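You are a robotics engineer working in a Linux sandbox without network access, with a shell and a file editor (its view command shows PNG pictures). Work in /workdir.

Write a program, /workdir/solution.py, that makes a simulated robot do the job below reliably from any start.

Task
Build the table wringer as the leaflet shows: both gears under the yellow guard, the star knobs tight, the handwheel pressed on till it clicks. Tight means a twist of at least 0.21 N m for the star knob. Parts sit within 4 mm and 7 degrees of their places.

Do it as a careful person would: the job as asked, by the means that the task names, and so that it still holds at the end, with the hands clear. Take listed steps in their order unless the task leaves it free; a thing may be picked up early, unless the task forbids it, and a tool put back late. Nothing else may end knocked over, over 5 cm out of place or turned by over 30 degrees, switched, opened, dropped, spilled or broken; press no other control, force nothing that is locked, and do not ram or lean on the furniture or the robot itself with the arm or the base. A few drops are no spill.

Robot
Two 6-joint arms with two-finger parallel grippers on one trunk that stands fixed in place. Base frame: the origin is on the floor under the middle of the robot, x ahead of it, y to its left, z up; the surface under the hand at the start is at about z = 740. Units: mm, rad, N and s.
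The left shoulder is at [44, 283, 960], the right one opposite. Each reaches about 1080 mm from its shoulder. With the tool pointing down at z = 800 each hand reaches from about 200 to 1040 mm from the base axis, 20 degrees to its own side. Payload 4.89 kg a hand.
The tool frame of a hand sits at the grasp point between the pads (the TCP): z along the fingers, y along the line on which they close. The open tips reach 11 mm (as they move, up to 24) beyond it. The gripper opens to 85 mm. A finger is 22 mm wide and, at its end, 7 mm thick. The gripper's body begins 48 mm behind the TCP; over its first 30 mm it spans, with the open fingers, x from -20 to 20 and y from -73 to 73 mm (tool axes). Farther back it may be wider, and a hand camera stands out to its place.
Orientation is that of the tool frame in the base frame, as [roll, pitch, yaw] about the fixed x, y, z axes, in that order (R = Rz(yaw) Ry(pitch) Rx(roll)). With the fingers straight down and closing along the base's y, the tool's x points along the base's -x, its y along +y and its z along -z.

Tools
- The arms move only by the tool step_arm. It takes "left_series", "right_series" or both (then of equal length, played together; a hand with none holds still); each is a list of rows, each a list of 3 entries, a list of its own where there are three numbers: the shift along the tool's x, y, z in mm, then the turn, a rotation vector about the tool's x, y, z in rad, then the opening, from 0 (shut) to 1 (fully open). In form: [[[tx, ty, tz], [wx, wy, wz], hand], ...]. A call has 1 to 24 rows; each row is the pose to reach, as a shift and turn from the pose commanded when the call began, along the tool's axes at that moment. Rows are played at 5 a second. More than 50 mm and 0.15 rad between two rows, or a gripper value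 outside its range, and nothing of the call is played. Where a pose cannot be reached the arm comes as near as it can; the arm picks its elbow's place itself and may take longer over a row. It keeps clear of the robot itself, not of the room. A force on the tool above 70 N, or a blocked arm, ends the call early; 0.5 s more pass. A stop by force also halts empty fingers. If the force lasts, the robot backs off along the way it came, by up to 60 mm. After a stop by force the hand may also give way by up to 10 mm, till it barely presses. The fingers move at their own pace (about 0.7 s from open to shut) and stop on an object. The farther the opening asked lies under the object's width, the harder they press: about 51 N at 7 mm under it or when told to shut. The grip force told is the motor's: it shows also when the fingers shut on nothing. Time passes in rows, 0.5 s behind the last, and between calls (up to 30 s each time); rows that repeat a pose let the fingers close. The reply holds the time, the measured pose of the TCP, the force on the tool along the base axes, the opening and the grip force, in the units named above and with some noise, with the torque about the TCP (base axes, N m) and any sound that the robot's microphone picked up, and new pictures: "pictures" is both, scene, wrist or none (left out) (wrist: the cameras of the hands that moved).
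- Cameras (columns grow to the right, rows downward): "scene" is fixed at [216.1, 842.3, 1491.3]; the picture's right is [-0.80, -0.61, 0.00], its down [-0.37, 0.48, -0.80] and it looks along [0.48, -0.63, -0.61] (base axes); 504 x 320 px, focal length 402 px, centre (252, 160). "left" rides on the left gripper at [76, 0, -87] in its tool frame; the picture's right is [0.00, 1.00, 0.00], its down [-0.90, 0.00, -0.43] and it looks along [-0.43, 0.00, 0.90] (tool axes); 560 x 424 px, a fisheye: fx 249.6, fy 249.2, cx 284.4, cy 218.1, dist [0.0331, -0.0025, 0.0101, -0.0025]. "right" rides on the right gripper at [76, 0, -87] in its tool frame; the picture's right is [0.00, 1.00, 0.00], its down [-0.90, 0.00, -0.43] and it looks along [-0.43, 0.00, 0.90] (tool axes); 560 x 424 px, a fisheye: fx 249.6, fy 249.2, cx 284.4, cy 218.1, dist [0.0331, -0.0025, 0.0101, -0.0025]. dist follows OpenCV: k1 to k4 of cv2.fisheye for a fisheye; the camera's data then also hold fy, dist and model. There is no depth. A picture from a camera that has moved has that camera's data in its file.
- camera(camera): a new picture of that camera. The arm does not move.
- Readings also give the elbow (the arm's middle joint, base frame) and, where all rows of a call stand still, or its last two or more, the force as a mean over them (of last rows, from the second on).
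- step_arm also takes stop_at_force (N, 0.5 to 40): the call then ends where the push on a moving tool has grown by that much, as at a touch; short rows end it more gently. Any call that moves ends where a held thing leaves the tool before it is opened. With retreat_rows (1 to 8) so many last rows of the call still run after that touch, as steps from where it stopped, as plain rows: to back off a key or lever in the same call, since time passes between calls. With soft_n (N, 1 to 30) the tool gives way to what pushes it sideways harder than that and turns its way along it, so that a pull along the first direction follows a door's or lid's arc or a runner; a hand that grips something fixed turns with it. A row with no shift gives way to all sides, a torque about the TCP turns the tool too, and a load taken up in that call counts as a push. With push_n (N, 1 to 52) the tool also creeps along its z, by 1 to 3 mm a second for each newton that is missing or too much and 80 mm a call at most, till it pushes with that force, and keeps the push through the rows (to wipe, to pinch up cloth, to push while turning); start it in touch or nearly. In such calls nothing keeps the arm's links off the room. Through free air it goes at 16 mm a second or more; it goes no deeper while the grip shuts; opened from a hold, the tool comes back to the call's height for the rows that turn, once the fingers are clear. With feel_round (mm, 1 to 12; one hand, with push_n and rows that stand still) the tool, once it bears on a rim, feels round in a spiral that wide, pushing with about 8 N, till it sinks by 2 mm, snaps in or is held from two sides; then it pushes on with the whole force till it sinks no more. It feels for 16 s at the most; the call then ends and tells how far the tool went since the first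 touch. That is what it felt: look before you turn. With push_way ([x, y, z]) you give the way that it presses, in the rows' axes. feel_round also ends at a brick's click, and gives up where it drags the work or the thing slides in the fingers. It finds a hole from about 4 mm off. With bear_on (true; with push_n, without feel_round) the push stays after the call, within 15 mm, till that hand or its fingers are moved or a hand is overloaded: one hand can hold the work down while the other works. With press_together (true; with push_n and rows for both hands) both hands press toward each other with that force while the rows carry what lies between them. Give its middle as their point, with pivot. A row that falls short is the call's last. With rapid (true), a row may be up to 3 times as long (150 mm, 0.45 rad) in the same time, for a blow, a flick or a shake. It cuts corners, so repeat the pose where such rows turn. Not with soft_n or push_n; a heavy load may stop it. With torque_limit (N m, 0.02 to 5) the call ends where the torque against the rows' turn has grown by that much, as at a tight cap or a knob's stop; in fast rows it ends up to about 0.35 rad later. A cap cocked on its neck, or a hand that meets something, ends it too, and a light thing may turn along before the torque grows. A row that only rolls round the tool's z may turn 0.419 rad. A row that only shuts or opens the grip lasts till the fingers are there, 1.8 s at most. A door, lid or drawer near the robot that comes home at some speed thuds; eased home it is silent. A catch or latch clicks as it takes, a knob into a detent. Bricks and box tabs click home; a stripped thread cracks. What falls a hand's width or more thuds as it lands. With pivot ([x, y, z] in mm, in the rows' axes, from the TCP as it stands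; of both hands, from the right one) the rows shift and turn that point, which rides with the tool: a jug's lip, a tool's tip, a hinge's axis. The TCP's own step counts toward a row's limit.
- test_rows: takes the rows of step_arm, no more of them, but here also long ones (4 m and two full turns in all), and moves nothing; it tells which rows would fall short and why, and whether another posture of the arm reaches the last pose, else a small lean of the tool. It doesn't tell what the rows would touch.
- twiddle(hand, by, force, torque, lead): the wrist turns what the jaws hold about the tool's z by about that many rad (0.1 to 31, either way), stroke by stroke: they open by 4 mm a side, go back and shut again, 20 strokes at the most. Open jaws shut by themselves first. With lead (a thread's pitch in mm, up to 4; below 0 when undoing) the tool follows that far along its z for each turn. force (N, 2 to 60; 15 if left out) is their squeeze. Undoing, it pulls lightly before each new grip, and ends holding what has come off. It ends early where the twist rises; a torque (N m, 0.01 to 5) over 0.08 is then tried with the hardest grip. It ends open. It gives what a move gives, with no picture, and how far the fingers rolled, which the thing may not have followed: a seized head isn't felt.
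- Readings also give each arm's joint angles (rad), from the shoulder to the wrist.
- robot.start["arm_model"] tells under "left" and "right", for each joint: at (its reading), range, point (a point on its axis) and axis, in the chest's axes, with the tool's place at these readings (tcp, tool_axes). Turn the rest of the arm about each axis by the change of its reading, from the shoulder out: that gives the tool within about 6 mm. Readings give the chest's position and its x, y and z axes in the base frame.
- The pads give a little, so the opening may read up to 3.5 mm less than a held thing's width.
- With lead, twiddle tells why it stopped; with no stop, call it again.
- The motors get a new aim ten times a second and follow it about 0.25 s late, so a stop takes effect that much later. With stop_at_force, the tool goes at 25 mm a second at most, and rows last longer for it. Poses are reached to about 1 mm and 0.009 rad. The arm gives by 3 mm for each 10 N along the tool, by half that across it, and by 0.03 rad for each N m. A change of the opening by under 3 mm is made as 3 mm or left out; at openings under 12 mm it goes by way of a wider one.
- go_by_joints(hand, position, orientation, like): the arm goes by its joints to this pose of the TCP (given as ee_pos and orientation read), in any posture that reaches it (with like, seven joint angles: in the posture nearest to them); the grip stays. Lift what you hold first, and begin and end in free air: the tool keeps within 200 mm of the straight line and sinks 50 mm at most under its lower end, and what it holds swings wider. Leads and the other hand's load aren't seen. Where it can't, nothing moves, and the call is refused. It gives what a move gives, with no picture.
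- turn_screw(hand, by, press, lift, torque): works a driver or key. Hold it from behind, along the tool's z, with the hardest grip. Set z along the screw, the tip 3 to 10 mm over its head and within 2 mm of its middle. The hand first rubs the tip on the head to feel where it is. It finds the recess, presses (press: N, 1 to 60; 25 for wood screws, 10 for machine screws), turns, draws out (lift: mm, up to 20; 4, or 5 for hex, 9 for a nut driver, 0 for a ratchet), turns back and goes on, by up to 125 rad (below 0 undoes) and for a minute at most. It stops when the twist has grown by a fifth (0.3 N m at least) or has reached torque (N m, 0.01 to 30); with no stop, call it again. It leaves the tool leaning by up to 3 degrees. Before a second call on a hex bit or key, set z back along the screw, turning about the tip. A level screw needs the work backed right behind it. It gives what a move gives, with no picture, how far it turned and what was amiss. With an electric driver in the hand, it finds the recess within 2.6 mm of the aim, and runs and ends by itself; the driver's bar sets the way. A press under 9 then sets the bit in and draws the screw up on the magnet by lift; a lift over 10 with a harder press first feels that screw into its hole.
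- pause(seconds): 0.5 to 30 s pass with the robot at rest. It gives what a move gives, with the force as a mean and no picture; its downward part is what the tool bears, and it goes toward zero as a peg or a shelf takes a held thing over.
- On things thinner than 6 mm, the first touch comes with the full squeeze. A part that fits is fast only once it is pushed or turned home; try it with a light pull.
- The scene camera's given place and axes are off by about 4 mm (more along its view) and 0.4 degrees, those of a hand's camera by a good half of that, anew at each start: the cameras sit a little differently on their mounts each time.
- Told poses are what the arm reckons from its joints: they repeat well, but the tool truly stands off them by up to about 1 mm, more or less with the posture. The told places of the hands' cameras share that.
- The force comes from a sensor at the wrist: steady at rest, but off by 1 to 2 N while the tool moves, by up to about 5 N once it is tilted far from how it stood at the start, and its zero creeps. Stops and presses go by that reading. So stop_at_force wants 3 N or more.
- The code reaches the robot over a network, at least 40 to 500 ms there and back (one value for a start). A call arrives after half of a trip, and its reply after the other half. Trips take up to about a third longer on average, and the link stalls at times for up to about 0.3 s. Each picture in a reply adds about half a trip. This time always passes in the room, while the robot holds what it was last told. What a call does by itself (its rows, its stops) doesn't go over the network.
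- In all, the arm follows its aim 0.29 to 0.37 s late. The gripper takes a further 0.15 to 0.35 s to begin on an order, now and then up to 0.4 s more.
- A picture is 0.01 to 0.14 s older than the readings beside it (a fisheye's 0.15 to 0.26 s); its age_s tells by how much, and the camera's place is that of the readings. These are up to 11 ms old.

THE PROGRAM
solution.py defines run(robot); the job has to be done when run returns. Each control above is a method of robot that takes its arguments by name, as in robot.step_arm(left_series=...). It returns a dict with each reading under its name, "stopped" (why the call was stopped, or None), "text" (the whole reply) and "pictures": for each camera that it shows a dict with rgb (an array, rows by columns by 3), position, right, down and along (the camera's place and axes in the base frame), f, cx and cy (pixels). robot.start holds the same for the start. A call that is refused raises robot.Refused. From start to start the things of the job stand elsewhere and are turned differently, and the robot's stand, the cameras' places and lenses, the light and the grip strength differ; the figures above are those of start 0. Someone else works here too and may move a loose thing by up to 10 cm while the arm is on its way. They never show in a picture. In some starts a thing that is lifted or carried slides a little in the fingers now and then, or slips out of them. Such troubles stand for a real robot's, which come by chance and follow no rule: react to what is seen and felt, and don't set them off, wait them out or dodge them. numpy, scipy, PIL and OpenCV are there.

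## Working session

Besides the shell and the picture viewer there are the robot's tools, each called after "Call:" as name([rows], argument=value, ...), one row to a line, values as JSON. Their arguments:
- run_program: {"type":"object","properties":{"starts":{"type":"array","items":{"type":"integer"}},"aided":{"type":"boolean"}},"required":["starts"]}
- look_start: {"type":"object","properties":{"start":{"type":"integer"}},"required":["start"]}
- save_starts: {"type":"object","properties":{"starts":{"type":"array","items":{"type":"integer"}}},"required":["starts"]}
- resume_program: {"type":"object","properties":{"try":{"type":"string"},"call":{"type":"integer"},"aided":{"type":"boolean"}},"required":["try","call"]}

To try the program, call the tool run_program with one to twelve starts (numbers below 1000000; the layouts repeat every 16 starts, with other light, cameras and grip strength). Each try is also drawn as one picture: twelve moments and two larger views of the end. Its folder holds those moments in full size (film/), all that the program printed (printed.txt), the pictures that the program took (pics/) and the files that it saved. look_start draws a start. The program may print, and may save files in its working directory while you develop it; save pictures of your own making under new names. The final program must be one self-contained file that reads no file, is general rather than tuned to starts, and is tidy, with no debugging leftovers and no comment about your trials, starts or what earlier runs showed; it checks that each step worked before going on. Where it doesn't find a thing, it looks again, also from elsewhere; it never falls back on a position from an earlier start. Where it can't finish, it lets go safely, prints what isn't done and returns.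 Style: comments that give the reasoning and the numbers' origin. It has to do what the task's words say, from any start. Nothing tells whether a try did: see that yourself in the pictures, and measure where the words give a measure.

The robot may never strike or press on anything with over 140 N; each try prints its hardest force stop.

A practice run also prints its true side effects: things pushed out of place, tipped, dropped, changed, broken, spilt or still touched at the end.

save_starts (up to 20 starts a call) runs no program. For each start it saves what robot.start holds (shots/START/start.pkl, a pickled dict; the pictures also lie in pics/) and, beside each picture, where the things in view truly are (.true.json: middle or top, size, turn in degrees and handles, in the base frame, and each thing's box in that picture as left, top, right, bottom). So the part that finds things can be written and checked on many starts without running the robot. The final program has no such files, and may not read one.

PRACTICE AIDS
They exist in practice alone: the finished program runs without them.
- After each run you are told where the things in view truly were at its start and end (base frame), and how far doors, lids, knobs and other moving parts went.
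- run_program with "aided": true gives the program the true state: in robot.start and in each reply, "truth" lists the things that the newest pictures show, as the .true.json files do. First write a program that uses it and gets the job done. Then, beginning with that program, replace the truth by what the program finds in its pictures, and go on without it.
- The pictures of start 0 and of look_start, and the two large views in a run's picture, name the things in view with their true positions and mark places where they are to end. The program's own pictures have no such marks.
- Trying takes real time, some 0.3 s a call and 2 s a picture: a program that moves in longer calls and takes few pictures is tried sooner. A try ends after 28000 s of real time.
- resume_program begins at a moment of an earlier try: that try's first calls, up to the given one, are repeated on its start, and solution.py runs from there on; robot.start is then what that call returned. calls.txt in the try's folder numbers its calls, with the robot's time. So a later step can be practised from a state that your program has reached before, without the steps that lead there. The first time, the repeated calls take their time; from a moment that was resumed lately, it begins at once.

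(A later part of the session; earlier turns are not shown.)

```bash
cd /workdir/dev; cat src/80_handling.py; sed -n 1,300p src/85_build.py
```

```text
# ---------------------------------------------------------------- taking and leaving parts

class Hands(Bench):
    """Takes parts up and puts them down."""

    def take(self, move):
        """Grips a part, after a last look at it, and lifts it."""
        arm, part, grip = move.arm, move.part, move.grip
        self.tried[arm, grip] += 0.5
        part.hints = [part.pose]  # till it is safely put down again
        self.park(self.other(arm))
        arm.asked = min(FULL_OPENING, grip.opening)
        self.travel(arm, arm.behind(part.pose @ move.tool))
        pose, found = fit(part.shape, part.pose, [arm.look()], [3, 3, 0.3, 0.001, 0.001, 0.05],
                          (8, 6, 4, 3, 2, 1.5), self.besides(part))
        if found < PRESENT or norm(pose[:3, 3] - part.pose[:3, 3]) > 8:
            raise Trouble(f"the {part.kind.name} is not where it was")
        part.pose = part.taken_from = pose
        tool = pose @ move.tool
        arm.line(tool @ shift(-25 * Z))
        arm.line(tool, stop_at_force=10)
        if norm(arm.pose[:3, 3] - tool[:3, 3]) > 4:
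            arm.line(arm.behind(tool))
            raise Trouble(f"the fingers met something at the {part.kind.name}")
        arm.grip(grip.width - 8)  # that far under the width they press with their whole force
        if not arm.holds() or abs(arm.opening - grip.width) > 5:
            arm.grip(grip.opening)
            arm.line(arm.behind(tool))
            raise Trouble(f"the fingers missed the {part.kind.name}")
        # The pads centre and align the part; only the tool's error along them stays.
        error = twist(inv(tool) @ arm.pose) * [1, 0, 1, 0, 1, 0]
        arm.load, arm.in_hand = part, inv(tool @ untwist(error)) @ pose @ turn(grip.skew * Z)
        if not arm.line(shift(self.lift(part) * Z) @ arm.pose):
            raise Trouble(f"the {part.kind.name} did not come up with the hand")

    def let_go(self, arm):
        arm.load = None
        arm.grip(arm.opening + PLAY + 1)
        arm.line(arm.behind(arm.pose))

    def set_down(self, arm, goal):
        """Puts what an arm holds on the table or on a stand."""
        part = arm.load
        self.travel(arm, shift(LIFT * Z) @ goal @ inv(arm.in_hand))
        self.sight_load(arm, arm.look())
        self.lower(arm, goal)
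        if abs(part.pose[2, 3] - goal[2, 3]) > 6:
            arm.line(shift(LIFT * Z) @ arm.pose)
            raise Trouble(f"the {part.kind.name} met something as it was put down")
        self.let_go(arm)
        part.pose, part.hints = shift(*(part.pose - goal)[:2, 3], 0) @ goal, []

    def shuffle(self, move):
        """Moves a part on the table.  One that was turned over may have toppled, so it is looked at."""
        turned_over = move.part.pose[2, :3] @ move.goal[2, :3] < 0.98
        self.take(move)
        self.set_down(move.arm, move.goal)
        if turned_over:
            move.part.hints = [move.part.pose]
            self.seek(move.part, [])

    def lower(self, arm, goal):
        tool = goal @ inv(arm.in_hand)
        arm.line(shift(12 * Z) @ tool)
        arm.line(shift(-4 * Z) @ tool, 5, stop_at_force=5)

    def preparations(self, parts, goals, prices, way):
        """Moves (or None) after which some grip may take a part to a goal; the most direct first."""
        stands = parts[0].kind.stands
        if stands:
            yield min(filter(None, (self.stopover(part, stands[0], goals, prices, way) for part in parts)),
                      key=lambda move: move.cost, default=None)
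        for part in parts:
            if stands and part.pose[2, :3] @ stands[0][2, :3] < 0.95:  # a grip turns it by a quarter at most
                spots, spot_prices = self.free_spots(part, stands[0])
                for lie in stands[1:]:
                    yield self.stopover(part, lie, spots[::7], spot_prices[::7], UP, fitting=False)
        for part in parts:
            for thing in sorted(self.loose(), key=lambda thing: thing.gaps(part.balls).min()):
                if thing.gaps(part.balls).min() < 40 and not thing.kind.rest:  # the part itself comes first
                    yield self.move_aside(thing, [other.widened(60) for other in self.besides(thing)
                                                  if other.gaps(thing.balls).min() < 40])

    def fetch(self, kind, goals, prices, way):
        """Takes a loose part in a grip that suits one of the goals, by way of the table if need be."""
        parts = [part for part in self.loose(kind) if not part.hints] or self.loose(kind)
        for _ in range(5):
            move = self.choose(parts, goals, prices, way)
            if move:
                self.take(move)
                return move
            move = next(filter(None, self.preparations(parts, goals, prices, way)), None)
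            if not move:
                break
            self.shuffle(move)
        for part in parts:  # perhaps it does not lie as it seemed to
            part.hints = [part.pose]
        raise Trouble(f"no grip brings a {kind.name} to its place")

    def free_hands(self):
        """Puts back whatever is still held, and gets both arms out of the way."""
        for arm in sorted(self.arms, key=lambda arm: arm.load is None):
            part = arm.load
            if part and arm.holds():
                over = shift(LIFT * Z) @ part.taken_from @ inv(arm.in_hand)
                if self.route(arm, over) is not None:
                    self.travel(arm, over)
                    self.lower(arm, part.taken_from)
                else:  # down onto whatever is under it
                    arm.line(shift((TABLE - 4 - part.shape.underside(part.pose)) * Z) @ arm.pose, 10, stop_at_force=5)
                part.hints.insert(0, part.pose)
            elif part:  # it fell from about here
                part.hints.insert(0, shift((TABLE - part.shape.underside(part.pose)) * Z) @ part.pose)
            if part:
                self.let_go(arm)
                part.pose = part.hints[0]
            self.park(arm)


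# ---------------------------------------------------------------- the job

# A part that is lowered into the frame: its seat there, from how high over that it comes, from
# how far in front it comes to that height, and how far it may slide down its slot by itself.
Step = collections.namedtuple("Step", "kind seat rise door drops", defaults=(0, (0,)))
STEPS = ([Step(BRONZE, shift(s * POST_X, 0, SILL), 148, drops=(0, 3, 20, 35, 50, 66)) for s in BOTH]
         + [Step(PAN, shift(0, 0, BASE_TOP), 90, 120),  # in over the legs, between the posts
            Step(CREAM, shift(0, 0, 65), 135), Step(BLUE, shift(0, 0, 101), 100)]
         + [Step(BLACK, shift(s * POST_X, 0, 109), 75, drops=(0, 3, 5)) for s in BOTH]
         + [Step(SPRING, shift(s * POST_X, 0, 129), 55) for s in BOTH]
         + [Step(GUARD, shift(-141, 0, 38), 105),
            Step(BAR, shift(0, 0, POST_TOP), 40, 70)])  # from in front, since it hides the studs
KNOB_STEPS = [Step(KNOB, shift(s * POST_X, -s * STUD_Y, 162), 30) for s in BOTH]
PAN_PLAY = 13.0  # from an end of the seated pan to the post
WHEEL_SEAT = shift(149.5, 0, 65)  # against its catch; the click takes it 1.5 mm farther
WHEEL_SEATS = np.array([WHEEL_SEAT @ turn(angle * DEG * X) for angle in range(0, 360, 10)])

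STROKE = 120 * DEG  # of the hand round a stud
PITCH, THREAD = 1.0, 5.5  # the knob goes down 1 mm a turn, and so far in all
TWIST = 0.36  # N m; 0.21 is asked for, and the wrist's reading is good to about 0.05
OVER_KNOBS, OVER_PINS = 205.0, 110.0  # heights at which the far and the near board are carried


def pinches(end, far):
    """Poses, in a board's frame, of a hand whose shut fingertips press on one end; and prices.

    A hand that grips a board has no room beside the rollers.  Leaning outward, these pass the
    posts.  They reach farther leaning back toward the robot, and farther still swung round
    toward it, but then only the near corner of the tips touches.
    """
    poses, prices = [], []
    turns = [(0, 0), (7, 0), (12, 0), (17, 0)] + [(0, 10), (7, 10), (0, 20), (7, 20)] * far
    for out, (back, swing) in itertools.product(np.array([62, 56, 50, 42, 35]) * DEG, np.array(turns) * DEG):
        along = np.array([-end * np.sin(out), 0, -np.cos(out)])
        pose = shift(-along * tip_reach(0) - 7 * np.array([-end * np.cos(out), 0, np.sin(out)]))
        pose[:3, :3] = np.c_[-Y, np.cross(along, -Y), along]
        lean = about(-11 * Y * (swing > 0), turn(-end * swing * Z) @ turn(back * X))
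        poses.append(shift(end * 96.5, 8 if far else -8, 4.5) @ lean @ pose)
        prices.append(abs(out - 50 * DEG) + 2 * back + swing + 0.5 * (swing > 0))
    return np.array(poses), np.array(prices)


def poke(point, end):
    """Poses of a hand whose shut fingertips press along the frame's x on a point at one end."""
    tip = shift(-10, 0, -tip_reach(0))  # leaning, it is their upper edge that touches
    return np.array([shift(point) @ turn((1 - end) * np.pi / 2 * Z) @ turn(roll * DEG * X)
                     @ turn((180 + 58) * DEG * Y) @ tip for roll in (0, -20, 20, -40, 40)])


def square(frame):
    """A frame's pose, or that turned half round: with +x to the robot's right and +y away from it."""
    return frame if frame[1, 0] < 0 else frame @ turn(np.pi * Z)


class Builder(Hands):
    """The steps of the leaflet."""

    # ---- the frame

    def awkwardness(self, frames):
        """For poses of the frame, how hard the steps at the edge of the arms' reach would be."""
        bare, total = Thing(FRAME.shape, np.eye(4)), 0
        needs = [(step.kind, step.seat @ step.kind.copies, step.rise)
                 for step in STEPS + KNOB_STEPS if step.kind in (PAN, BLUE, GUARD, BAR, KNOB)]
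        for kind, seats, rise in needs + [(WHEEL, WHEEL_SEATS, 0)]:
            lying, least = np.vstack([part.pose @ kind.copies for part in self.loose(kind)]), 9
            for grip, arm in itertools.product(kind.holds, self.arms):
                tools = seats @ grip.pose
                tools = tools[bare.gaps(carry_balls(tools, hand_balls(round(grip.opening)))).min(1) > 1]
                if grip.fits and len(tools):
                    taking = min(3, effort(arm, lying[None] @ grip.pose).min())  # 3 for a stopover
                    leaving = effort(arm, frames[None, :, None] @ shift(rise * Z) @ tools).min(1)
                    least = np.minimum(least, grip.cost + taking + leaving)
            total = total + least
        seat = inv(self.frame.pose) @ square(self.frame.pose) @ shift(0, LEG_Y, LEG_TOP)
        way = seat @ way_through((OVER_KNOBS - LEG_TOP) * Z)
        built = [bare] + [Thing(step.kind.shape, step.seat) for step in STEPS + KNOB_STEPS]
        for arm in self.arms:  # the far board, with 10 mm to spare
            holds, prices = pinches(arm.sense, True)
            prices += [nearness(np.array([thing.gaps(carry_balls(way @ hold, hand_balls(0))) for thing in built]))
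                       for hold in holds]
            tools = frames[None, :, None] @ way[-1] @ shift(10 * Y) @ holds
            total += (effort(arm, tools) + prices).min(1, initial=9)
        return total

    def station(self, stuck):
        """Where the frame is best built up, and the loose parts, none of the stuck, in the way of that."""
        now = self.frame.pose
        straight = yaw_of(now) - yaw_of(square(now)) - np.pi / 2
        poses = np.array([now] + [on_table(x, y, yaw) for x in np.arange(760, 960, 10)
                                  for y in np.arange(-150, 200, 25) for yaw in (straight, yaw_of(now))])
        costs = self.awkwardness(poses) + norm(poses[:, :3, 3] - now[:3, 3]) / 300
        costs[1:] += 1  # for the trouble of moving it at all
        others, best = self.besides(self.frame), (np.inf, now, [])
        gaps_now = np.array([self.frame.gaps(thing.balls).min() for thing in others])
        movable = np.array([thing in self.loose() and not thing.kind.rest and thing not in stuck for thing in others])
        at_rollers = carry_balls(np.array([roller.pose @ CREAM.holds[0].pose for roller in self.loose(CREAM) + self.loose(BLUE)]),
                                 hand_balls(round(CREAM.holds[0].opening)))  # room for the hand that takes them
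        for i in np.argsort(costs):
            if costs[i] >= best[0]:
                break
            swept = [Thing(FRAME.shape, pose) for pose in between(now, poses[i], 30)]
            gaps = np.array([min(frame.gaps(thing.balls).min() for frame in swept) for thing in others])
            met = gaps < np.minimum(gaps_now - 1, np.where(movable, 15, 5))
            cost = costs[i] + met.sum() + min(3, nearness(swept[-1].gaps(at_rollers)))
            if np.all(movable[met]) and cost < best[0]:
                best = cost, poses[i] if i else now, list(itertools.compress(others, met))
        return best[1:]

    def post_grip(self, arm, frames):
        """The tool's best pose, in the frame, for holding the post on an arm's side while it moves."""
        upright, options = inv(self.frame.pose) @ square(self.frame.pose), []
        # By the near cheek of the post's slot; leaning so far, the palm stays in front of it.
        for grip in grips(X, (arm.sense * POST_X, -15, 110), POST_WIDTH, 0, (40, 50, 60)):
            tool = upright @ grip.pose
            tools = np.vstack([frames @ tool, frames[[0, -1]] @ tool @ shift(-60 * Z)])
            if effort(arm, tools) < np.inf:
                gaps = self.gaps(arm, arm.joints(tools), POST_WIDTH + 20, [self.frame], alone=True)
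                options.append((grip.cost + effort(arm, tools) + nearness(gaps), tool))
        cost, tool = min(options, key=lambda option: option[0], default=(np.inf, None))
        if cost == np.inf:
            raise Trouble("the hands cannot get at the frame's posts")
        return tool

    def make_way(self):
        """Chooses a place for the frame and moves the parts that lie in its way there."""
        stuck = []
        goal, in_the_way = self.station(stuck)
        while in_the_way:
            part = max(in_the_way, key=lambda part: norm(part.shape.size))  # room is scarce
            swept = [Thing(FRAME.shape, pose) for pose in between(self.frame.pose, goal, 30)]
            move = self.move_aside(part, swept)
            if move:
                self.shuffle(move)
                in_the_way.remove(part)
            else:
                stuck.append(part)
                goal, in_the_way = self.station(stuck)
        return goal

    def drag_frame(self, goal):
        """Slides the bare frame by its two posts."""
        frames = np.vstack([[self.frame.pose], between(self.frame.pose, goal, 30)])
        holds, wide = [self.post_grip(arm, frames) for arm in self.arms], POST_WIDTH + 20
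        for arm in self.arms:
            if norm(arm.pose[:3, 3] - self.frame.middle) > 250:
                self.park(arm)
        for arm, hold in zip(self.arms, holds):
            arm.asked = wide
            self.travel(arm, self.frame.pose @ hold @ shift(-60 * Z))
        self.sight_frame([arm.look() for arm in self.arms])
        start = on_table(*self.frame.pose[:2, 3], yaw_of(self.frame.pose))
        try:
            if not self.both([between(arm.pose, start @ hold, count=4) for arm, hold in zip(self.arms, holds)],
                             wide, stop_at_force=12):
                raise Trouble("the fingers met something at the frame's posts")
            self.both([[arm.pose] for arm in self.arms], 0)
            if not all(arm.holds() for arm in self.arms):
                raise Trouble("the fingers missed the frame's posts")
            lead = shift(4 * unit(goal[:3, 3] - start[:3, 3]))  # arms and pads give that much
            self.both([between(start, lead @ goal, 10, 0.03) @ hold for hold in holds], 0)
            reached = np.mean([arm.pose @ inv(hold) for arm, hold in zip(self.arms, holds)], 0)
            self.place_frame(on_table(*reached[:2, 3], yaw_of(reached)))
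        finally:
            self.both([[arm.pose] for arm in self.arms], wide)
            self.both([between(arm.pose, arm.pose @ shift(-60 * Z), count=3) for arm in self.arms], wide)
        self.sight_frame([arm.look() for arm in self.arms])

    def bring_frame(self):
        """Brings the frame to where all its seats are within reach."""
        goal = self.make_way()
        for leeway in 6, 6, 15:
            if norm(self.frame.pose[:2, 3] - goal[:2, 3]) < leeway:
                return
            self.drag_frame(goal)
        raise Trouble("the frame does not slide along")

    # ---- parts that go in from above

    def bring_over(self, arm, place, offset):
        """Carries a part to an offset from its place in the frame, and measures both there."""
        self.travel(arm, shift(offset) @ self.frame.pose @ place @ inv(arm.in_hand))
        view = arm.look()
        self.sight_load(arm, view)
        self.sight_frame([view])

    def slide_in(self, arm, place, offset, slack):
        """Moves a part from an offset straight to its place; says whether it got within the slack."""
        goal, way = self.frame.pose @ place, -offset / norm(offset)
        tool = goal @ inv(arm.in_hand)

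        def to_go():
            return (goal[:3, 3] - arm.load.pose[:3, 3]) @ way

        arm.line(shift(offset) @ tool)
        arm.line(shift(offset + 6 * way) @ tool)  # after a short move the tool stands truest
        arm.line(shift(1.5 * way) @ tool, 10, stop_at_force=10)
        for _ in range(4):  # it bears on a rim or rubs: feel for the way in, then go on straight
            before = to_go()
            if before < slack:
                break
            arm.push(way, 10, 2, feel_round=4)
            if to_go() > before - 1.5:
                break
            if to_go() > slack:
                arm.line(shift((to_go() + 1.5) * way) @ arm.pose, 10, stop_at_force=10)
        if to_go() < slack and norm(np.cross(goal[:3, 3] - arm.load.pose[:3, 3], way)) < 5:
            return True
        arm.line(shift(-way * (norm(offset) - to_go())) @ arm.pose, 10)
        return False

    def gauge_pan(self, arm, place):
        """The pan's ends mirror too much to be seen well, so a touch on a post tells where they are."""
        over, along = self.frame.pose @ place, self.frame.pose[:3, 0]
        tool = over @ inv(arm.in_hand)
        arm.line(tool)
        arm.line(shift(5 * along) @ tool)
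        if arm.line(shift(21 * along) @ tool, 0.8, stop_at_force=3):
            arm.line(tool)
            raise Trouble("the drip pan did not meet the post")
        error = PAN_PLAY - (arm.pose - tool)[:3, 3] @ along
        arm.in_hand = inv(tool) @ shift(error * along) @ over

    def enter(self, arm, place, offset, door=0 * Z, slack=2.5):
        """Brings a held part to its place in the frame, measuring anew whenever it does not go in."""
        for _ in range(3):
            self.bring_over(arm, place, offset + door)
            if arm.load.kind is PAN:
                self.gauge_pan(arm, shift(offset) @ place)
            if self.slide_in(arm, place, offset, slack):
                return
            arm.line(shift(door) @ arm.pose)
        raise Trouble(f"the {arm.load.kind.name} does not go in")

    def sits(self, part, views):
        """Whether pictures show a part where it should be, rather than jammed higher up or gone."""
        fits = [fit(part.shape, shift(up * Z) @ part.pose, views, [1.5, 1.5, 2, 0.02, 0.02, 0.02],
                    (5, 3, 2, 1.5), self.besides(part)) for up in (0, 7, 14)]
        pose, found = fits[0]
        return (found > max(ABSENT, fits[1][1] - 0.1, fits[2][1] - 0.1)
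                and norm(carry(pose, part.shape.middle) - part.middle) < 4)

    def check_seat(self, part, seat, views):
        """Sees that a part which was let go sits on its seat, and counts it as built in."""
        part.pose = self.frame.pose @ seat
        if not self.sits(part, views):
            views = self.look_closer(part.middle + part.shape.size * Z / 2)
            self.sight_frame(views)
            part.pose = self.frame.pose @ seat
            if not self.sits(part, views):
                part.hints = [part.pose]
                raise Trouble(f"the {part.kind.name} does not sit on its seat")
        part.seat, part.hints = seat, []

    def fell_into_place(self, kind, seats):
        """Whether a part that slipped has landed on one of some seats; if so it counts as built in."""
        for part, seat in itertools.product(self.loose(kind), seats):
            off = twist(inv(self.frame.pose @ seat) @ part.pose)
            if norm(off[:3]) < 3 and norm(off[3:] * (1 - kind.spins)) < 5 * DEG:
                part.seat = seat
                return True
        return False

    def insert(self, step):
        if self.fell_into_place(step.kind, step.seat @ step.kind.copies):
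            return
        drops = np.repeat(step.drops, len(step.kind.copies))
        goals = np.array([shift(drop * Z) @ self.frame.pose @ step.seat @ copy
                          for drop in step.drops for copy in step.kind.copies])
        door = -step.door * square(self.frame.pose)[:3, 1]
        ways = np.repeat(way_through(step.rise * Z, step.rise * Z + door)[:, None], len(goals), 1)
        ways[..., 2, 3] = np.maximum(0, ways[..., 2, 3] - drops)
        move = self.fetch(step.kind, goals, drops / 40, ways)
        place = inv(self.frame.pose) @ move.goal
        drop = carry(place - step.seat, step.kind.shape.middle)[2]
        seat = shift(-drop * Z) @ place
        move.part.hints.append(self.frame.pose @ seat)
        self.enter(move.arm, place, (step.rise - drop) * Z, door)
        self.let_go(move.arm)
        self.check_seat(move.part, seat, [move.arm.look()])

    # ---- the star knobs

    def fit_knob(self, step):
        """Sets a knob on its stud and screws it down; a further try goes on with the screwing."""
        seat = self.frame.pose @ step.seat
        knob = next((thing for thing in self.things if getattr(thing, "kind", None) is KNOB
                     and thing.seat is not None and norm(thing.pose[:3, 3] - seat[:3, 3]) < 10), None)
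        strokes = [about(seat[:3, 3], turn(-angle * Z)) for angle in np.linspace(0, STROKE, 5)]
        way = np.vstack([way_through(step.rise * Z), strokes])
        if knob:
            move = self.choose([knob], seat @ KNOB.copies, 0, way)
            if not move:
                raise Trouble("no hand gets at the star knob")
            arm, tool = move.arm, shift(3 * Z) @ move.goal @ move.tool
            arm.asked = move.grip.opening
            self.travel(arm, arm.behind(tool))
            arm.line(tool, stop_at_force=10)
```

```bash
cd /workdir/dev; sed -n 301,600p src/85_build.py; cat dbg.py x4.py x1.py
```

```text
        else:
            move = self.fetch(KNOB, seat @ KNOB.copies, 0, way)
            arm, knob = move.arm, move.part
            place = inv(self.frame.pose) @ move.goal
            self.enter(arm, shift(THREAD * Z) @ place, (step.rise - THREAD) * Z)
            arm.push(-Z, 6)  # so that the thread takes
            arm.load, knob.seat, knob.hints = None, place, []
        try:
            self.tighten(arm, knob.pose[:3, 3])
        finally:
            self.let_go(arm)
            self.place_frame(self.frame.pose)

    def tighten(self, arm, axis):
        """Screws a knob down by strokes round its stud; unlike the wrist's roll, they allow a leaning hand."""
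        first = aim = arm.pose
        turned, running = 0.0, []

        def tool(angle):
            sunk = min(THREAD, turned * PITCH / (2 * np.pi))
            return shift(-sunk * Z) @ about(axis, turn(-angle * Z)) @ first

        def torque():
            return arm.moment[2] + np.cross((arm.pose[:3, 3] - axis) / 1000, arm.force)[2]

        def stroke(opening, angles):
            """Gripping, the hand is held off its aim; so the rows count from that, unless it was stopped."""
            nonlocal aim
            arm.asked, poses = opening, [tool(angle) for angle in angles]
            aim = poses[-1] if arm.play(poses, origin=aim, rapid=True) else arm.pose

        def swing_back():
            angle = yaw_of(first @ inv(aim))
            stroke(KNOB_WIDTH + 10, np.linspace(angle, 0, 7))

        for _ in range(32):  # 18 strokes bring it down
            stroke(KNOB_WIDTH - 2, [*np.linspace(0, STROKE, 7), STROKE])  # so light a grip slips before harm is done
            turned += STROKE
            running.append(torque())
            swing_back()
            if running[-1] > np.median(running) + 0.13 or len(running) > 21:
                stroke(KNOB_WIDTH + 10, [0] * 3)
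                zero = torque()
                stroke(0, [0])
                for angle in np.arange(1, 17) * 0.025:
                    stroke(0, [angle] * 3)
                    if torque() - zero >= TWIST:
                        return
                swing_back()
        raise Trouble("the star knob does not get tight")

    # ---- the feed boards

    def pinch_for(self, arm, spots, seat, far):
        """For poses of a board, the best way for an arm to pinch it there and at its seat, and the cost."""
        def cost(pose, hold, height):
            tools = np.vstack([way_through(height * Z), way_through(20 * (arm.sense * pose[:3, 0] + Z))]) @ pose @ hold
            if effort(arm, tools) == np.inf:
                return np.inf
            return effort(arm, tools) + nearness(self.gaps(arm, arm.joints(tools), 0, self.loose(BOARD), alone=True))

        holds, prices = pinches(arm.sense, far)
        prices += [cost(seat, hold, (OVER_KNOBS if far else OVER_PINS) - LEG_TOP) for hold in holds]
        costs = np.array([[price + cost(spot, hold, 60) if price < np.inf else price
                           for hold, price in zip(holds, prices)] for spot in spots])
        return holds[costs.argmin(1)], costs.min(1)

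    def lay_on_rest(self, seat, far):
        """Brings a board to the rollers' rest, now empty, where both hands get at its ends."""
        rest = square(self.rest.pose)
        for board in self.loose(BOARD):  # an earlier try may have left one there
            x, y, z = carry(inv(rest), board.pose[:3, 3])
            if (abs(x) < 30 and abs(y) < 45 and abs(z - 13.5) < 3 and board.pose[2, 2] > 0.998
                    and all(self.pinch_for(arm, [square(board.pose)], seat, far)[1] < np.inf for arm in self.arms)):
                return board
        # A board lies firmly on two neighbouring ribs of each rail; these pairs are 32.5 mm apart.
        spots = np.array([rest @ shift(0, (a + b) / 2, 13.5) @ turn(np.arctan2(b - a, 138) * Z) @ shift(along * X)
                          for a, b in itertools.product((-32.5, 0, 32.5), repeat=2) for along in (-22, 0, 22)])
        prices = (norm(spots[:, :3, 3] - rest[:3, 3]) / 100
                  + sum(self.pinch_for(arm, spots, seat, far)[1] for arm in self.arms))
        move = self.fetch(BOARD, (spots[:, None] @ BOARD.copies).reshape(-1, 4, 4), np.repeat(prices, 2), UP)
        self.set_down(move.arm, move.goal)
        return move.part

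    def fit_board(self, far):
        seat = square(self.frame.pose) @ shift(0, LEG_Y if far else -LEG_Y, LEG_TOP)
        if self.fell_into_place(BOARD, inv(self.frame.pose) @ seat @ BOARD.copies):
            return
        board = self.lay_on_rest(seat, far)
        board.pose = square(board.pose)
        board.hints = [board.pose, seat]
        holds = [self.pinch_for(arm, [board.pose], seat, far)[0][0] for arm in self.arms]
        seat, height = inv(self.frame.pose) @ seat, OVER_KNOBS if far else OVER_PINS
        for arm, hold in sorted(zip(self.arms, holds), key=lambda pair: pair[0].pose[2, 3]):
            arm.asked = 0
            self.travel(arm, board.pose @ shift(arm.sense * 20, 0, 20) @ hold)
        board.pose, found = fit(board.shape, board.pose, [arm.look() for arm in self.arms],
                                [3, 3, 1, 0.002, 0.002, 0.03], (8, 6, 4, 3, 2, 1.5), self.besides(board))
        if found < LIKELY:
            raise Trouble("the feed board is not where it was put")
        pair = Pair(self, board, holds)
        try:
            pair.close()
            pair.carry(self.frame.pose @ seat @ shift(0, 2 if far else -2, 32), height)
            pair.thread(seat)
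        except Trouble:
            pair.put_back(height)
            raise
        finally:
            pair.open()
        self.check_seat(board, seat, [arm.look() for arm in self.arms])
        for arm in self.arms:
            self.park(arm)

    # ---- the handwheel

    def hang_wheel(self):
        """Slides the wheel onto its shaft; turned by 50 degrees or so, the hand clears the post."""
        out = self.frame.pose[:3, 0]
        if self.fell_into_place(WHEEL, WHEEL_SEATS):
            return
        move = self.fetch(WHEEL, self.frame.pose @ WHEEL_SEATS, 0, way_through(45 * out))
        place = inv(self.frame.pose) @ move.goal
        move.part.hints.append(move.goal)
        for arm in self.arms:
            arm.clicks = 0
        self.enter(move.arm, place, 28 * out, 17 * out, slack=4)
        self.let_go(move.arm)
        self.check_seat(move.part, place, [move.arm.look()])

    def touch(self, arm, point, end):
        """Brings an arm's shut fingertips, along the frame's x, against a point at one end of it."""
        out = end * self.frame.pose[:3, 0]
        tools = shift(12 * out) @ self.frame.pose @ poke(point, end)
        _, tool = self.access(arm, None, Grip(np.eye(4)), tools, 0, way_through(30 * out))
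        if tool is None:
            raise Trouble("the hands cannot get at both ends of the frame")
        arm.asked = 0
        self.travel(arm, shift(30 * out) @ tool)
        arm.line(tool)
        if arm.line(shift(-18 * out) @ tool, 4, stop_at_force=5):
            arm.line(shift(30 * out) @ tool)
            raise Trouble("the fingertips did not meet the wringer")

    def press_wheel(self):
        """One hand backs the frame, which would slide at about 40 N; the other presses on the hub."""
        out = self.frame.pose[:3, 0]
        backing, pressing = self.arms if out[1] < 0 else self.arms[::-1]
        if any(arm.clicks for arm in self.arms):
            return
        self.park(backing)
        self.touch(pressing, carry(WHEEL_SEAT, 6.7 * X), 1)
        try:
            self.touch(backing, (-157.5, 0, 32), -1)
            for force in (16, 23, 30, 37, 44, 51):
                pressing.push(-out, force)
                if pressing.clicks:
                    return
            raise Trouble("the handwheel does not click")
        finally:
            for arm, end in (pressing, 1), (backing, -1):
                arm.line(shift(40 * end * out) @ arm.pose)

    # ---- all of it

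    def attempt(self, job):
        """Does one step.  After a mishap it frees the hands, looks over the table and tries again."""
        self.tried.clear()
        for number in range(6):
            try:
                if number:
                    self.free_hands()
                    if self.area:
                        self.recheck()
                job()
                return True
            except (Trouble, self.robot.Refused) as trouble:
                print("Trouble:", trouble)
        return False

    def jobs(self):
        return ([("finding the parts", self.survey), ("placing the frame", self.bring_frame)]
                + [(step.kind.name, functools.partial(self.insert, step)) for step in STEPS]
                + [(step.kind.name, functools.partial(self.fit_knob, step)) for step in KNOB_STEPS]
                + [("far feed board", functools.partial(self.fit_board, True)),
                   ("near feed board", functools.partial(self.fit_board, False)),
                   ("handwheel", self.hang_wheel), ("pressing the handwheel on", self.press_wheel)])


class Pair:
    """Both hands, with a board between their shut fingertips."""

    def __init__(self, bench, board, holds):
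        self.bench, self.arms, self.board = bench, bench.arms, board
        self.start, self.holds = board.pose, holds
        self.in_hands = [inv(hold) for hold in holds]
        self.holes = [arm.sense * LEG_X * X for arm in self.arms]

    def points(self):
        """Where the board's two holes are, each by the reckoning of the arm next to it."""
        return np.array([carry(arm.pose @ in_hand, hole)
                         for arm, in_hand, hole in zip(self.arms, self.in_hands, self.holes)])

    def pressing(self):
        left, right = self.points()
        return norm(right - left) > 2 * LEG_X - 10 and all(
            arm.sense * arm.force @ unit(right - left) > 3 for arm in self.arms)

    def press(self, ways):
        self.bench.both(ways, 0, press_together=True, push_n=18)

    def close(self):
        self.bench.both([between(arm.pose, self.start @ shift(arm.sense * 6 * X) @ hold, count=3)
                         for arm, hold in zip(self.arms, self.holds)], 0)
        for _ in range(2):  # a call closes the hands by some 7 mm each
            self.press([[arm.pose] * 2 for arm in self.arms])
        if not self.pressing():
            raise Trouble("the hands did not meet the feed board")
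        excess = norm(np.subtract(*self.points())) - 2 * LEG_X  # of the fingertips' model over the truth
        self.in_hands = [in_hand @ shift(-arm.sense * excess / 2 * X) for arm, in_hand in zip(self.arms, self.in_hands)]

    def move(self, targets, step=12.0):
        """Takes the two holes to two points, with the hands moving as one body."""
        now = self.points()
        start = shift(now.mean(0))
        end = shift(targets.mean(0)) @ turn(np.cross(unit(now[1] - now[0]), unit(targets[1] - targets[0])))
        count = len(between(start, end, step, 0.04))
        way = np.array([start @ untwist(twist(inv(start) @ end) * share)  # eased, or one hand runs ahead
                        for share in np.sin(np.arange(1, count + 1) / count * np.pi / 2) ** 2])
        self.press([np.vstack([way, [end]]) @ inv(start) @ arm.pose for arm in self.arms])
        self.board.pose = self.arms[0].pose @ self.in_hands[0]
        if not self.pressing():
            raise Trouble("the feed board fell from between the hands")

    def carry(self, goal, height):
        """Up to a height over the table, across, and down to a pose."""
        targets = carry(goal, np.array(self.holes))
        for points in self.points(), targets:
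            self.move(np.c_[points[:, :2], [TABLE + height] * 2])
            self.sight()
        self.move(targets)

    def sight(self):
        """Measures, for each hand, how the board lies before it; gives the pictures."""
        views, others = [arm.look() for arm in self.arms], self.bench.besides(self.board)
        for i, (arm, view) in enumerate(zip(self.arms, views)):
            guess = arm.pose @ self.in_hands[i]
            pose, found = fit(self.board.shape, guess, [view], [1.5, 1.5, 1.5, 0.05, 0.02, 0.02],
                              (6, 4, 3, 2, 1.5), others, axes=guess @ shift(arm.sense * 90, 0, 4))
            if found >= PRESENT:
                self.in_hands[i], self.board.pose = inv(arm.pose) @ pose, pose
        return views

    def thread(self, seat):
        """Lowers the board over the pins of its two legs."""
        for nudge in (0, 0), (0, 1.5), (0, -1.5), (1.5, 0), (-1.5, 0):
            pins = []
            for view, hole in zip(self.sight(), self.holes):
                self.bench.sight_frame([view])
                pins.append(carry(self.bench.frame.pose @ seat, hole + [*nudge, 0]))
            pins = np.array(pins)
            self.move(pins + 16 * Z)
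            self.move(pins + 14 * Z)  # the pins stand 11 mm high
            before = [arm.force[2] for arm in self.arms]
            self.move(pins + 7 * Z, 3)
            if all(arm.force[2] - zero < 4 for arm, zero in zip(self.arms, before)):
                self.move(pins - Z, 3)
                return
            self.move(pins + 32 * Z)
        raise Trouble("the feed board does not go over its pins")

    def put_back(self, height):
        if self.pressing():
            self.carry(self.start, height)
        self.board.pose = self.start

    def open(self):
        left, right = self.points()
        self.bench.both([between(arm.pose, shift(18 * (arm.sense * unit(right - left) + Z)) @ arm.pose, count=3)
                         for arm in self.arms], 0)


def run(robot):
    builder = Builder(robot)
    jobs = builder.jobs()
    while jobs and builder.attempt(jobs[0][1]):
        print("Done:", jobs.pop(0)[0])
    builder.attempt(builder.free_hands)
    if jobs:
        print("Not done:", ", ".join(name for name, _ in jobs))

# ======================= development hooks (not part of the final program)
import pickle,sys,time,traceback
NAMES={'black pressure block':BLACK,'drip pan':PAN,'star knob':KNOB,'red spring':SPRING,'yellow gear guard':GUARD,'blue roller':BLUE,'bronze bearing block':BRONZE,'top bar':BAR,'feed board':BOARD,'cream roller':CREAM,'wringer frame':FRAME}
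KINDS={k.name:k for k in list(NAMES.values())+[WHEEL]}
np.set_printoptions(precision=2,suppress=True,linewidth=200)
def from_truth(t):
    k=NAMES[t['name']]; yaw=t['yaw']*DEG-(np.pi/2 if 'roller' in t['name'] else 0)
    P=on_table(*t['centre'][:2],yaw,k.rest); return Part(k,P@shift(-k.shape.middle*[1,1,0]))
def six(T): s=twist(T); return np.r_[s[:3],s[3:]/DEG].round(1).tolist()
ROOM=[]; TR=[None]
def log(*a):
    if TR[0] is None: TR[0]=open('trace.txt','w')
    print(*a,file=TR[0],flush=True)
class Logged:
    def __init__(s,r): s.r=r; s.start=r.start; s.n=0; s.t=0; s.Refused=r.Refused; s.truth=r.start.get('truth')
    def __getattr__(s,k):
        f=getattr(s.r,k)
        def g(**a):
            s.n+=1; o=f(**a); s.t=o.get('t',s.t); s.truth=o.get('truth',s.truth)
            if k=='camera': return o
            sides=[x for x in('left','right') if x+'_series' in a or a.get('hand')==x]
            opt=' '.join(f'{x[0]}{len(v)}' if 'series' in x else f'{x}={v}' for x,v in a.items() if x!='push_way')
            fr=sys._getframe(1); names=[]
            while fr and len(names)<2:
                if fr.f_code.co_name not in('play_together','play','line','both','press','w'): names.append(fr.f_code.co_name)
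                fr=fr.f_back
            extra={x:v for x,v in o.items() if not x.startswith(('left_','right_','left joint','right joint','chest','pictures','truth','text','stopped','taken')) and x!='t'}
            log(f"  {s.n} t={s.t} {'<'.join(names)} {opt} "+' '.join(f"p={o[x+'_ee_pos']} f={o[x+'_contact_force']} o={o[x+'_opening']} g={o[x+'_gripper_force']}"+(f" m={o[x+'_moment']}" if 'tighten' in names else '') for x in sides)+(f" STOP={str(o.get('stopped'))[:150]}" if o.get('stopped') else '')+(f' EXTRA={extra}' if extra else ''))
            return o
        return g
VIEWLOG=[]
_look=Arm.look
def look(arm):
    v=_look(arm); v.call=arm.robot.n
    VIEWLOG.append(dict(call=v.call,truth=arm.robot.truth,side=arm.side,tool=v.tool,opening=v.opening,mount=arm.mount,load=arm.load.kind.name if arm.load else None,in_hand=arm.in_hand,things=[(t.kind.name,t.pose) for t in ROOM[0].things if isinstance(t,Part)] if ROOM else []))
    pickle.dump(VIEWLOG,open('views.pkl','wb')); return v
Arm.look=look
_fit=fit
def fit(shape,pose,views,*a,**k):
    P,f=_fit(shape,pose,views,*a,**k); who=sys._getframe(1).f_code.co_name
    if who not in('<genexpr>','<listcomp>','best_fit','free_fit','sits') and ROOM:
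        log(f" FIT {who} {[x.name for x in KINDS.values() if x.shape is shape][0]} {[v.call for v in views]} {f:.2f} d={six(inv(pose)@P)}")
    return P,f
def wrap(cls,name,after):
    f=getattr(cls,name)
    def w(s,*a,**k):
        r=f(s,*a,**k); after(s,r,*a); return r
    setattr(cls,name,w)
def _move(s,m,*a):
    with np.errstate(all='ignore'): T=m.goal@inv(m.part.pose@turn(m.grip.skew*Z))@m.part.pose@m.tool; log(f" MOVE {m.part.kind.name} {m.arm.side} cost {m.cost:.1f} from {six(m.part.pose)} to {six(m.goal)} leans {np.degrees(np.arccos(-(m.part.pose@m.tool)[2,2])):.0f} {np.degrees(np.arccos(-T[2,2])):.0f} skew {m.grip.skew/DEG:.0f}")
_take=Hands.take
def take(s,m): _move(s,m); return _take(s,m)
Hands.take=take
wrap(Bench,'find',lambda s,r,k,v:log(f' FOUND {k.name} {six(r)} views {len(v)}'))
wrap(Builder,'station',lambda s,r,*a:log(f' STATION {six(s.frame.pose)} -> {six(r[0])} clear {[p.kind.name for p in r[1]]}'))
wrap(Builder,'slide_in',lambda s,r,arm,place,*a:log(f' SLIDE {arm.load.kind.name} {r} {six(inv(s.frame.pose@place)@arm.load.pose)}'))
def _seat(s,r,part,*a):
    for t in s.robot.truth or []:
        if NAMES.get(t['name'],WHEEL if t['name']=='red handwheel' else None) is part.kind and norm(t['centre']-part.middle)<60: log(f" TRUTH {t['name']} {carry(inv(s.frame.pose),np.array(t['centre']))-carry(part.seat,part.shape.middle)} tilt {t['tilt']}")
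wrap(Builder,'check_seat',_seat)
def truth_of(s,part):
    T=[t for t in s.robot.truth or [] if NAMES.get(t['name'],WHEEL if t['name']=='red handwheel' else None) is part.kind]
    return T
def _sought(s,r,part,*a):
    r=part.pose
    m=carry(r,part.shape.middle); T=sorted(truth_of(s,part),key=lambda t:norm(t['centre']-m))[:1]
    log(f" SOUGHT {part.kind.name} mid {m.round(1)} up {r[2,:3].round(2)} tilt {np.degrees(np.arccos(np.clip(r[2,2],-1,1))):.0f} | "+' '.join(f"err {(m-t['centre']).round(1)} tilt {t['tilt']}" for t in T))
wrap(Bench,'seek',_sought)
_ff=free_fit
def free_fit(kind,g,v,k):
    t0=time.process_time(); r=_ff(kind,g,v,k); log(f" FREEFIT {kind.name} {len(g)} guesses {[x.call for x in v]} {r[1]:.2f} at {carry(r[0],kind.shape.middle).round()} up {r[0][2,:3].round(2)} {time.process_time()-t0:.0f}s"); return r
wrap(Builder,'sits',lambda s,r,p,v:log(f' SITS {p.kind.name} {r}'))
_sl=Bench.sight_load
def sight_load(s,arm,v):
    P=arm.load.pose; _sl(s,arm,v); d=six(inv(P)@arm.load.pose)
    if max(map(abs,d))>2.5: log(' LOAD moved',d)
Bench.sight_load=sight_load
class _P(pickle.Pickler):
    def persistent_id(s,o):
        if isinstance(o,type) and globals().get(o.__name__) is o: return 'c'+o.__name__
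        if isinstance(o,Kind): return 'k'+o.name
        if isinstance(o,Logged): return 'robot'
        for k in KINDS.values():
            if o is k.shape: return 's'+k.name
def checkpoint(room):
    room.tried.clear()
    with open(f'state{room.robot.n}.pkl','wb') as f: _P(f).dump(room)
def restore(robot,run,n):
    robot=Logged(robot); robot.n=n
    class U(pickle.Unpickler):
        def persistent_load(s,i): return robot if i=='robot' else globals()[i[1:]] if i[0]=='c' else KINDS[i[1:]] if i[0]=='k' else KINDS[i[1:]].shape
    room=U(open(f'/workdir/runs/{run}/state{n}.pkl','rb')).load(); ROOM.append(room); room.tried=collections.Counter()
    for t in room.things:
        if isinstance(t,Part): t.colour=t.kind.colour
    return room
_init=Trouble.__init__
def _tinit(s,*a): _init(s,*a); log('TROUBLE',*a)
Trouble.__init__=_tinit
RESUME=None; LAST=99
def run(robot):
    if RESUME: b=restore(robot,*RESUME)
    else: b=Builder(Logged(robot)); b.done=0; ROOM.append(b)
    jobs=b.jobs(); t0=time.process_time()
    while b.done<min(LAST,len(jobs)):
        log('JOB',b.done,jobs[b.done][0],'call',b.robot.n,'t',b.robot.t,'cpu',round(time.process_time()-t0)); checkpoint(b)
        if not b.attempt(jobs[b.done][1]): print('Not done:',jobs[b.done][0],'call',b.robot.n); break
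        b.done+=1
    b.attempt(b.free_hands); print('jobs done',b.done,'of',len(jobs))

# slip test: let a carried part fall somewhere on its way
CHANCE=0.45; DROPPED=set(); RNG=[]
_travel=Room.travel
def travel(s,arm,goal):
    if not RNG: RNG.append(np.random.default_rng(int(abs(arm.pose[0,3]*1000))+arm.robot.n))
    if arm.load and sys._getframe(1).f_code.co_name in('bring_over','set_down') and s.done not in DROPPED:
        way=s.route(arm,goal)
        if way is not None and len(way)>3:
            DROPPED.add(s.done)
            if RNG[0].random()<(CHANCE+.25 if arm.load.kind.long or arm.load.kind is WHEEL else CHANCE):
                arm.play(way[:RNG[0].integers(1,len(way))])
                part=arm.load; log(' DROP',part.kind.name,'at',part.middle.round()); arm.load=None; w=arm.asked; arm.grip(arm.opening+4); arm.grip(w); arm.load=part
                raise Trouble('dropped on purpose')
    _travel(s,arm,goal)
Room.travel=travel
RESUME=('028_start2',410)
```

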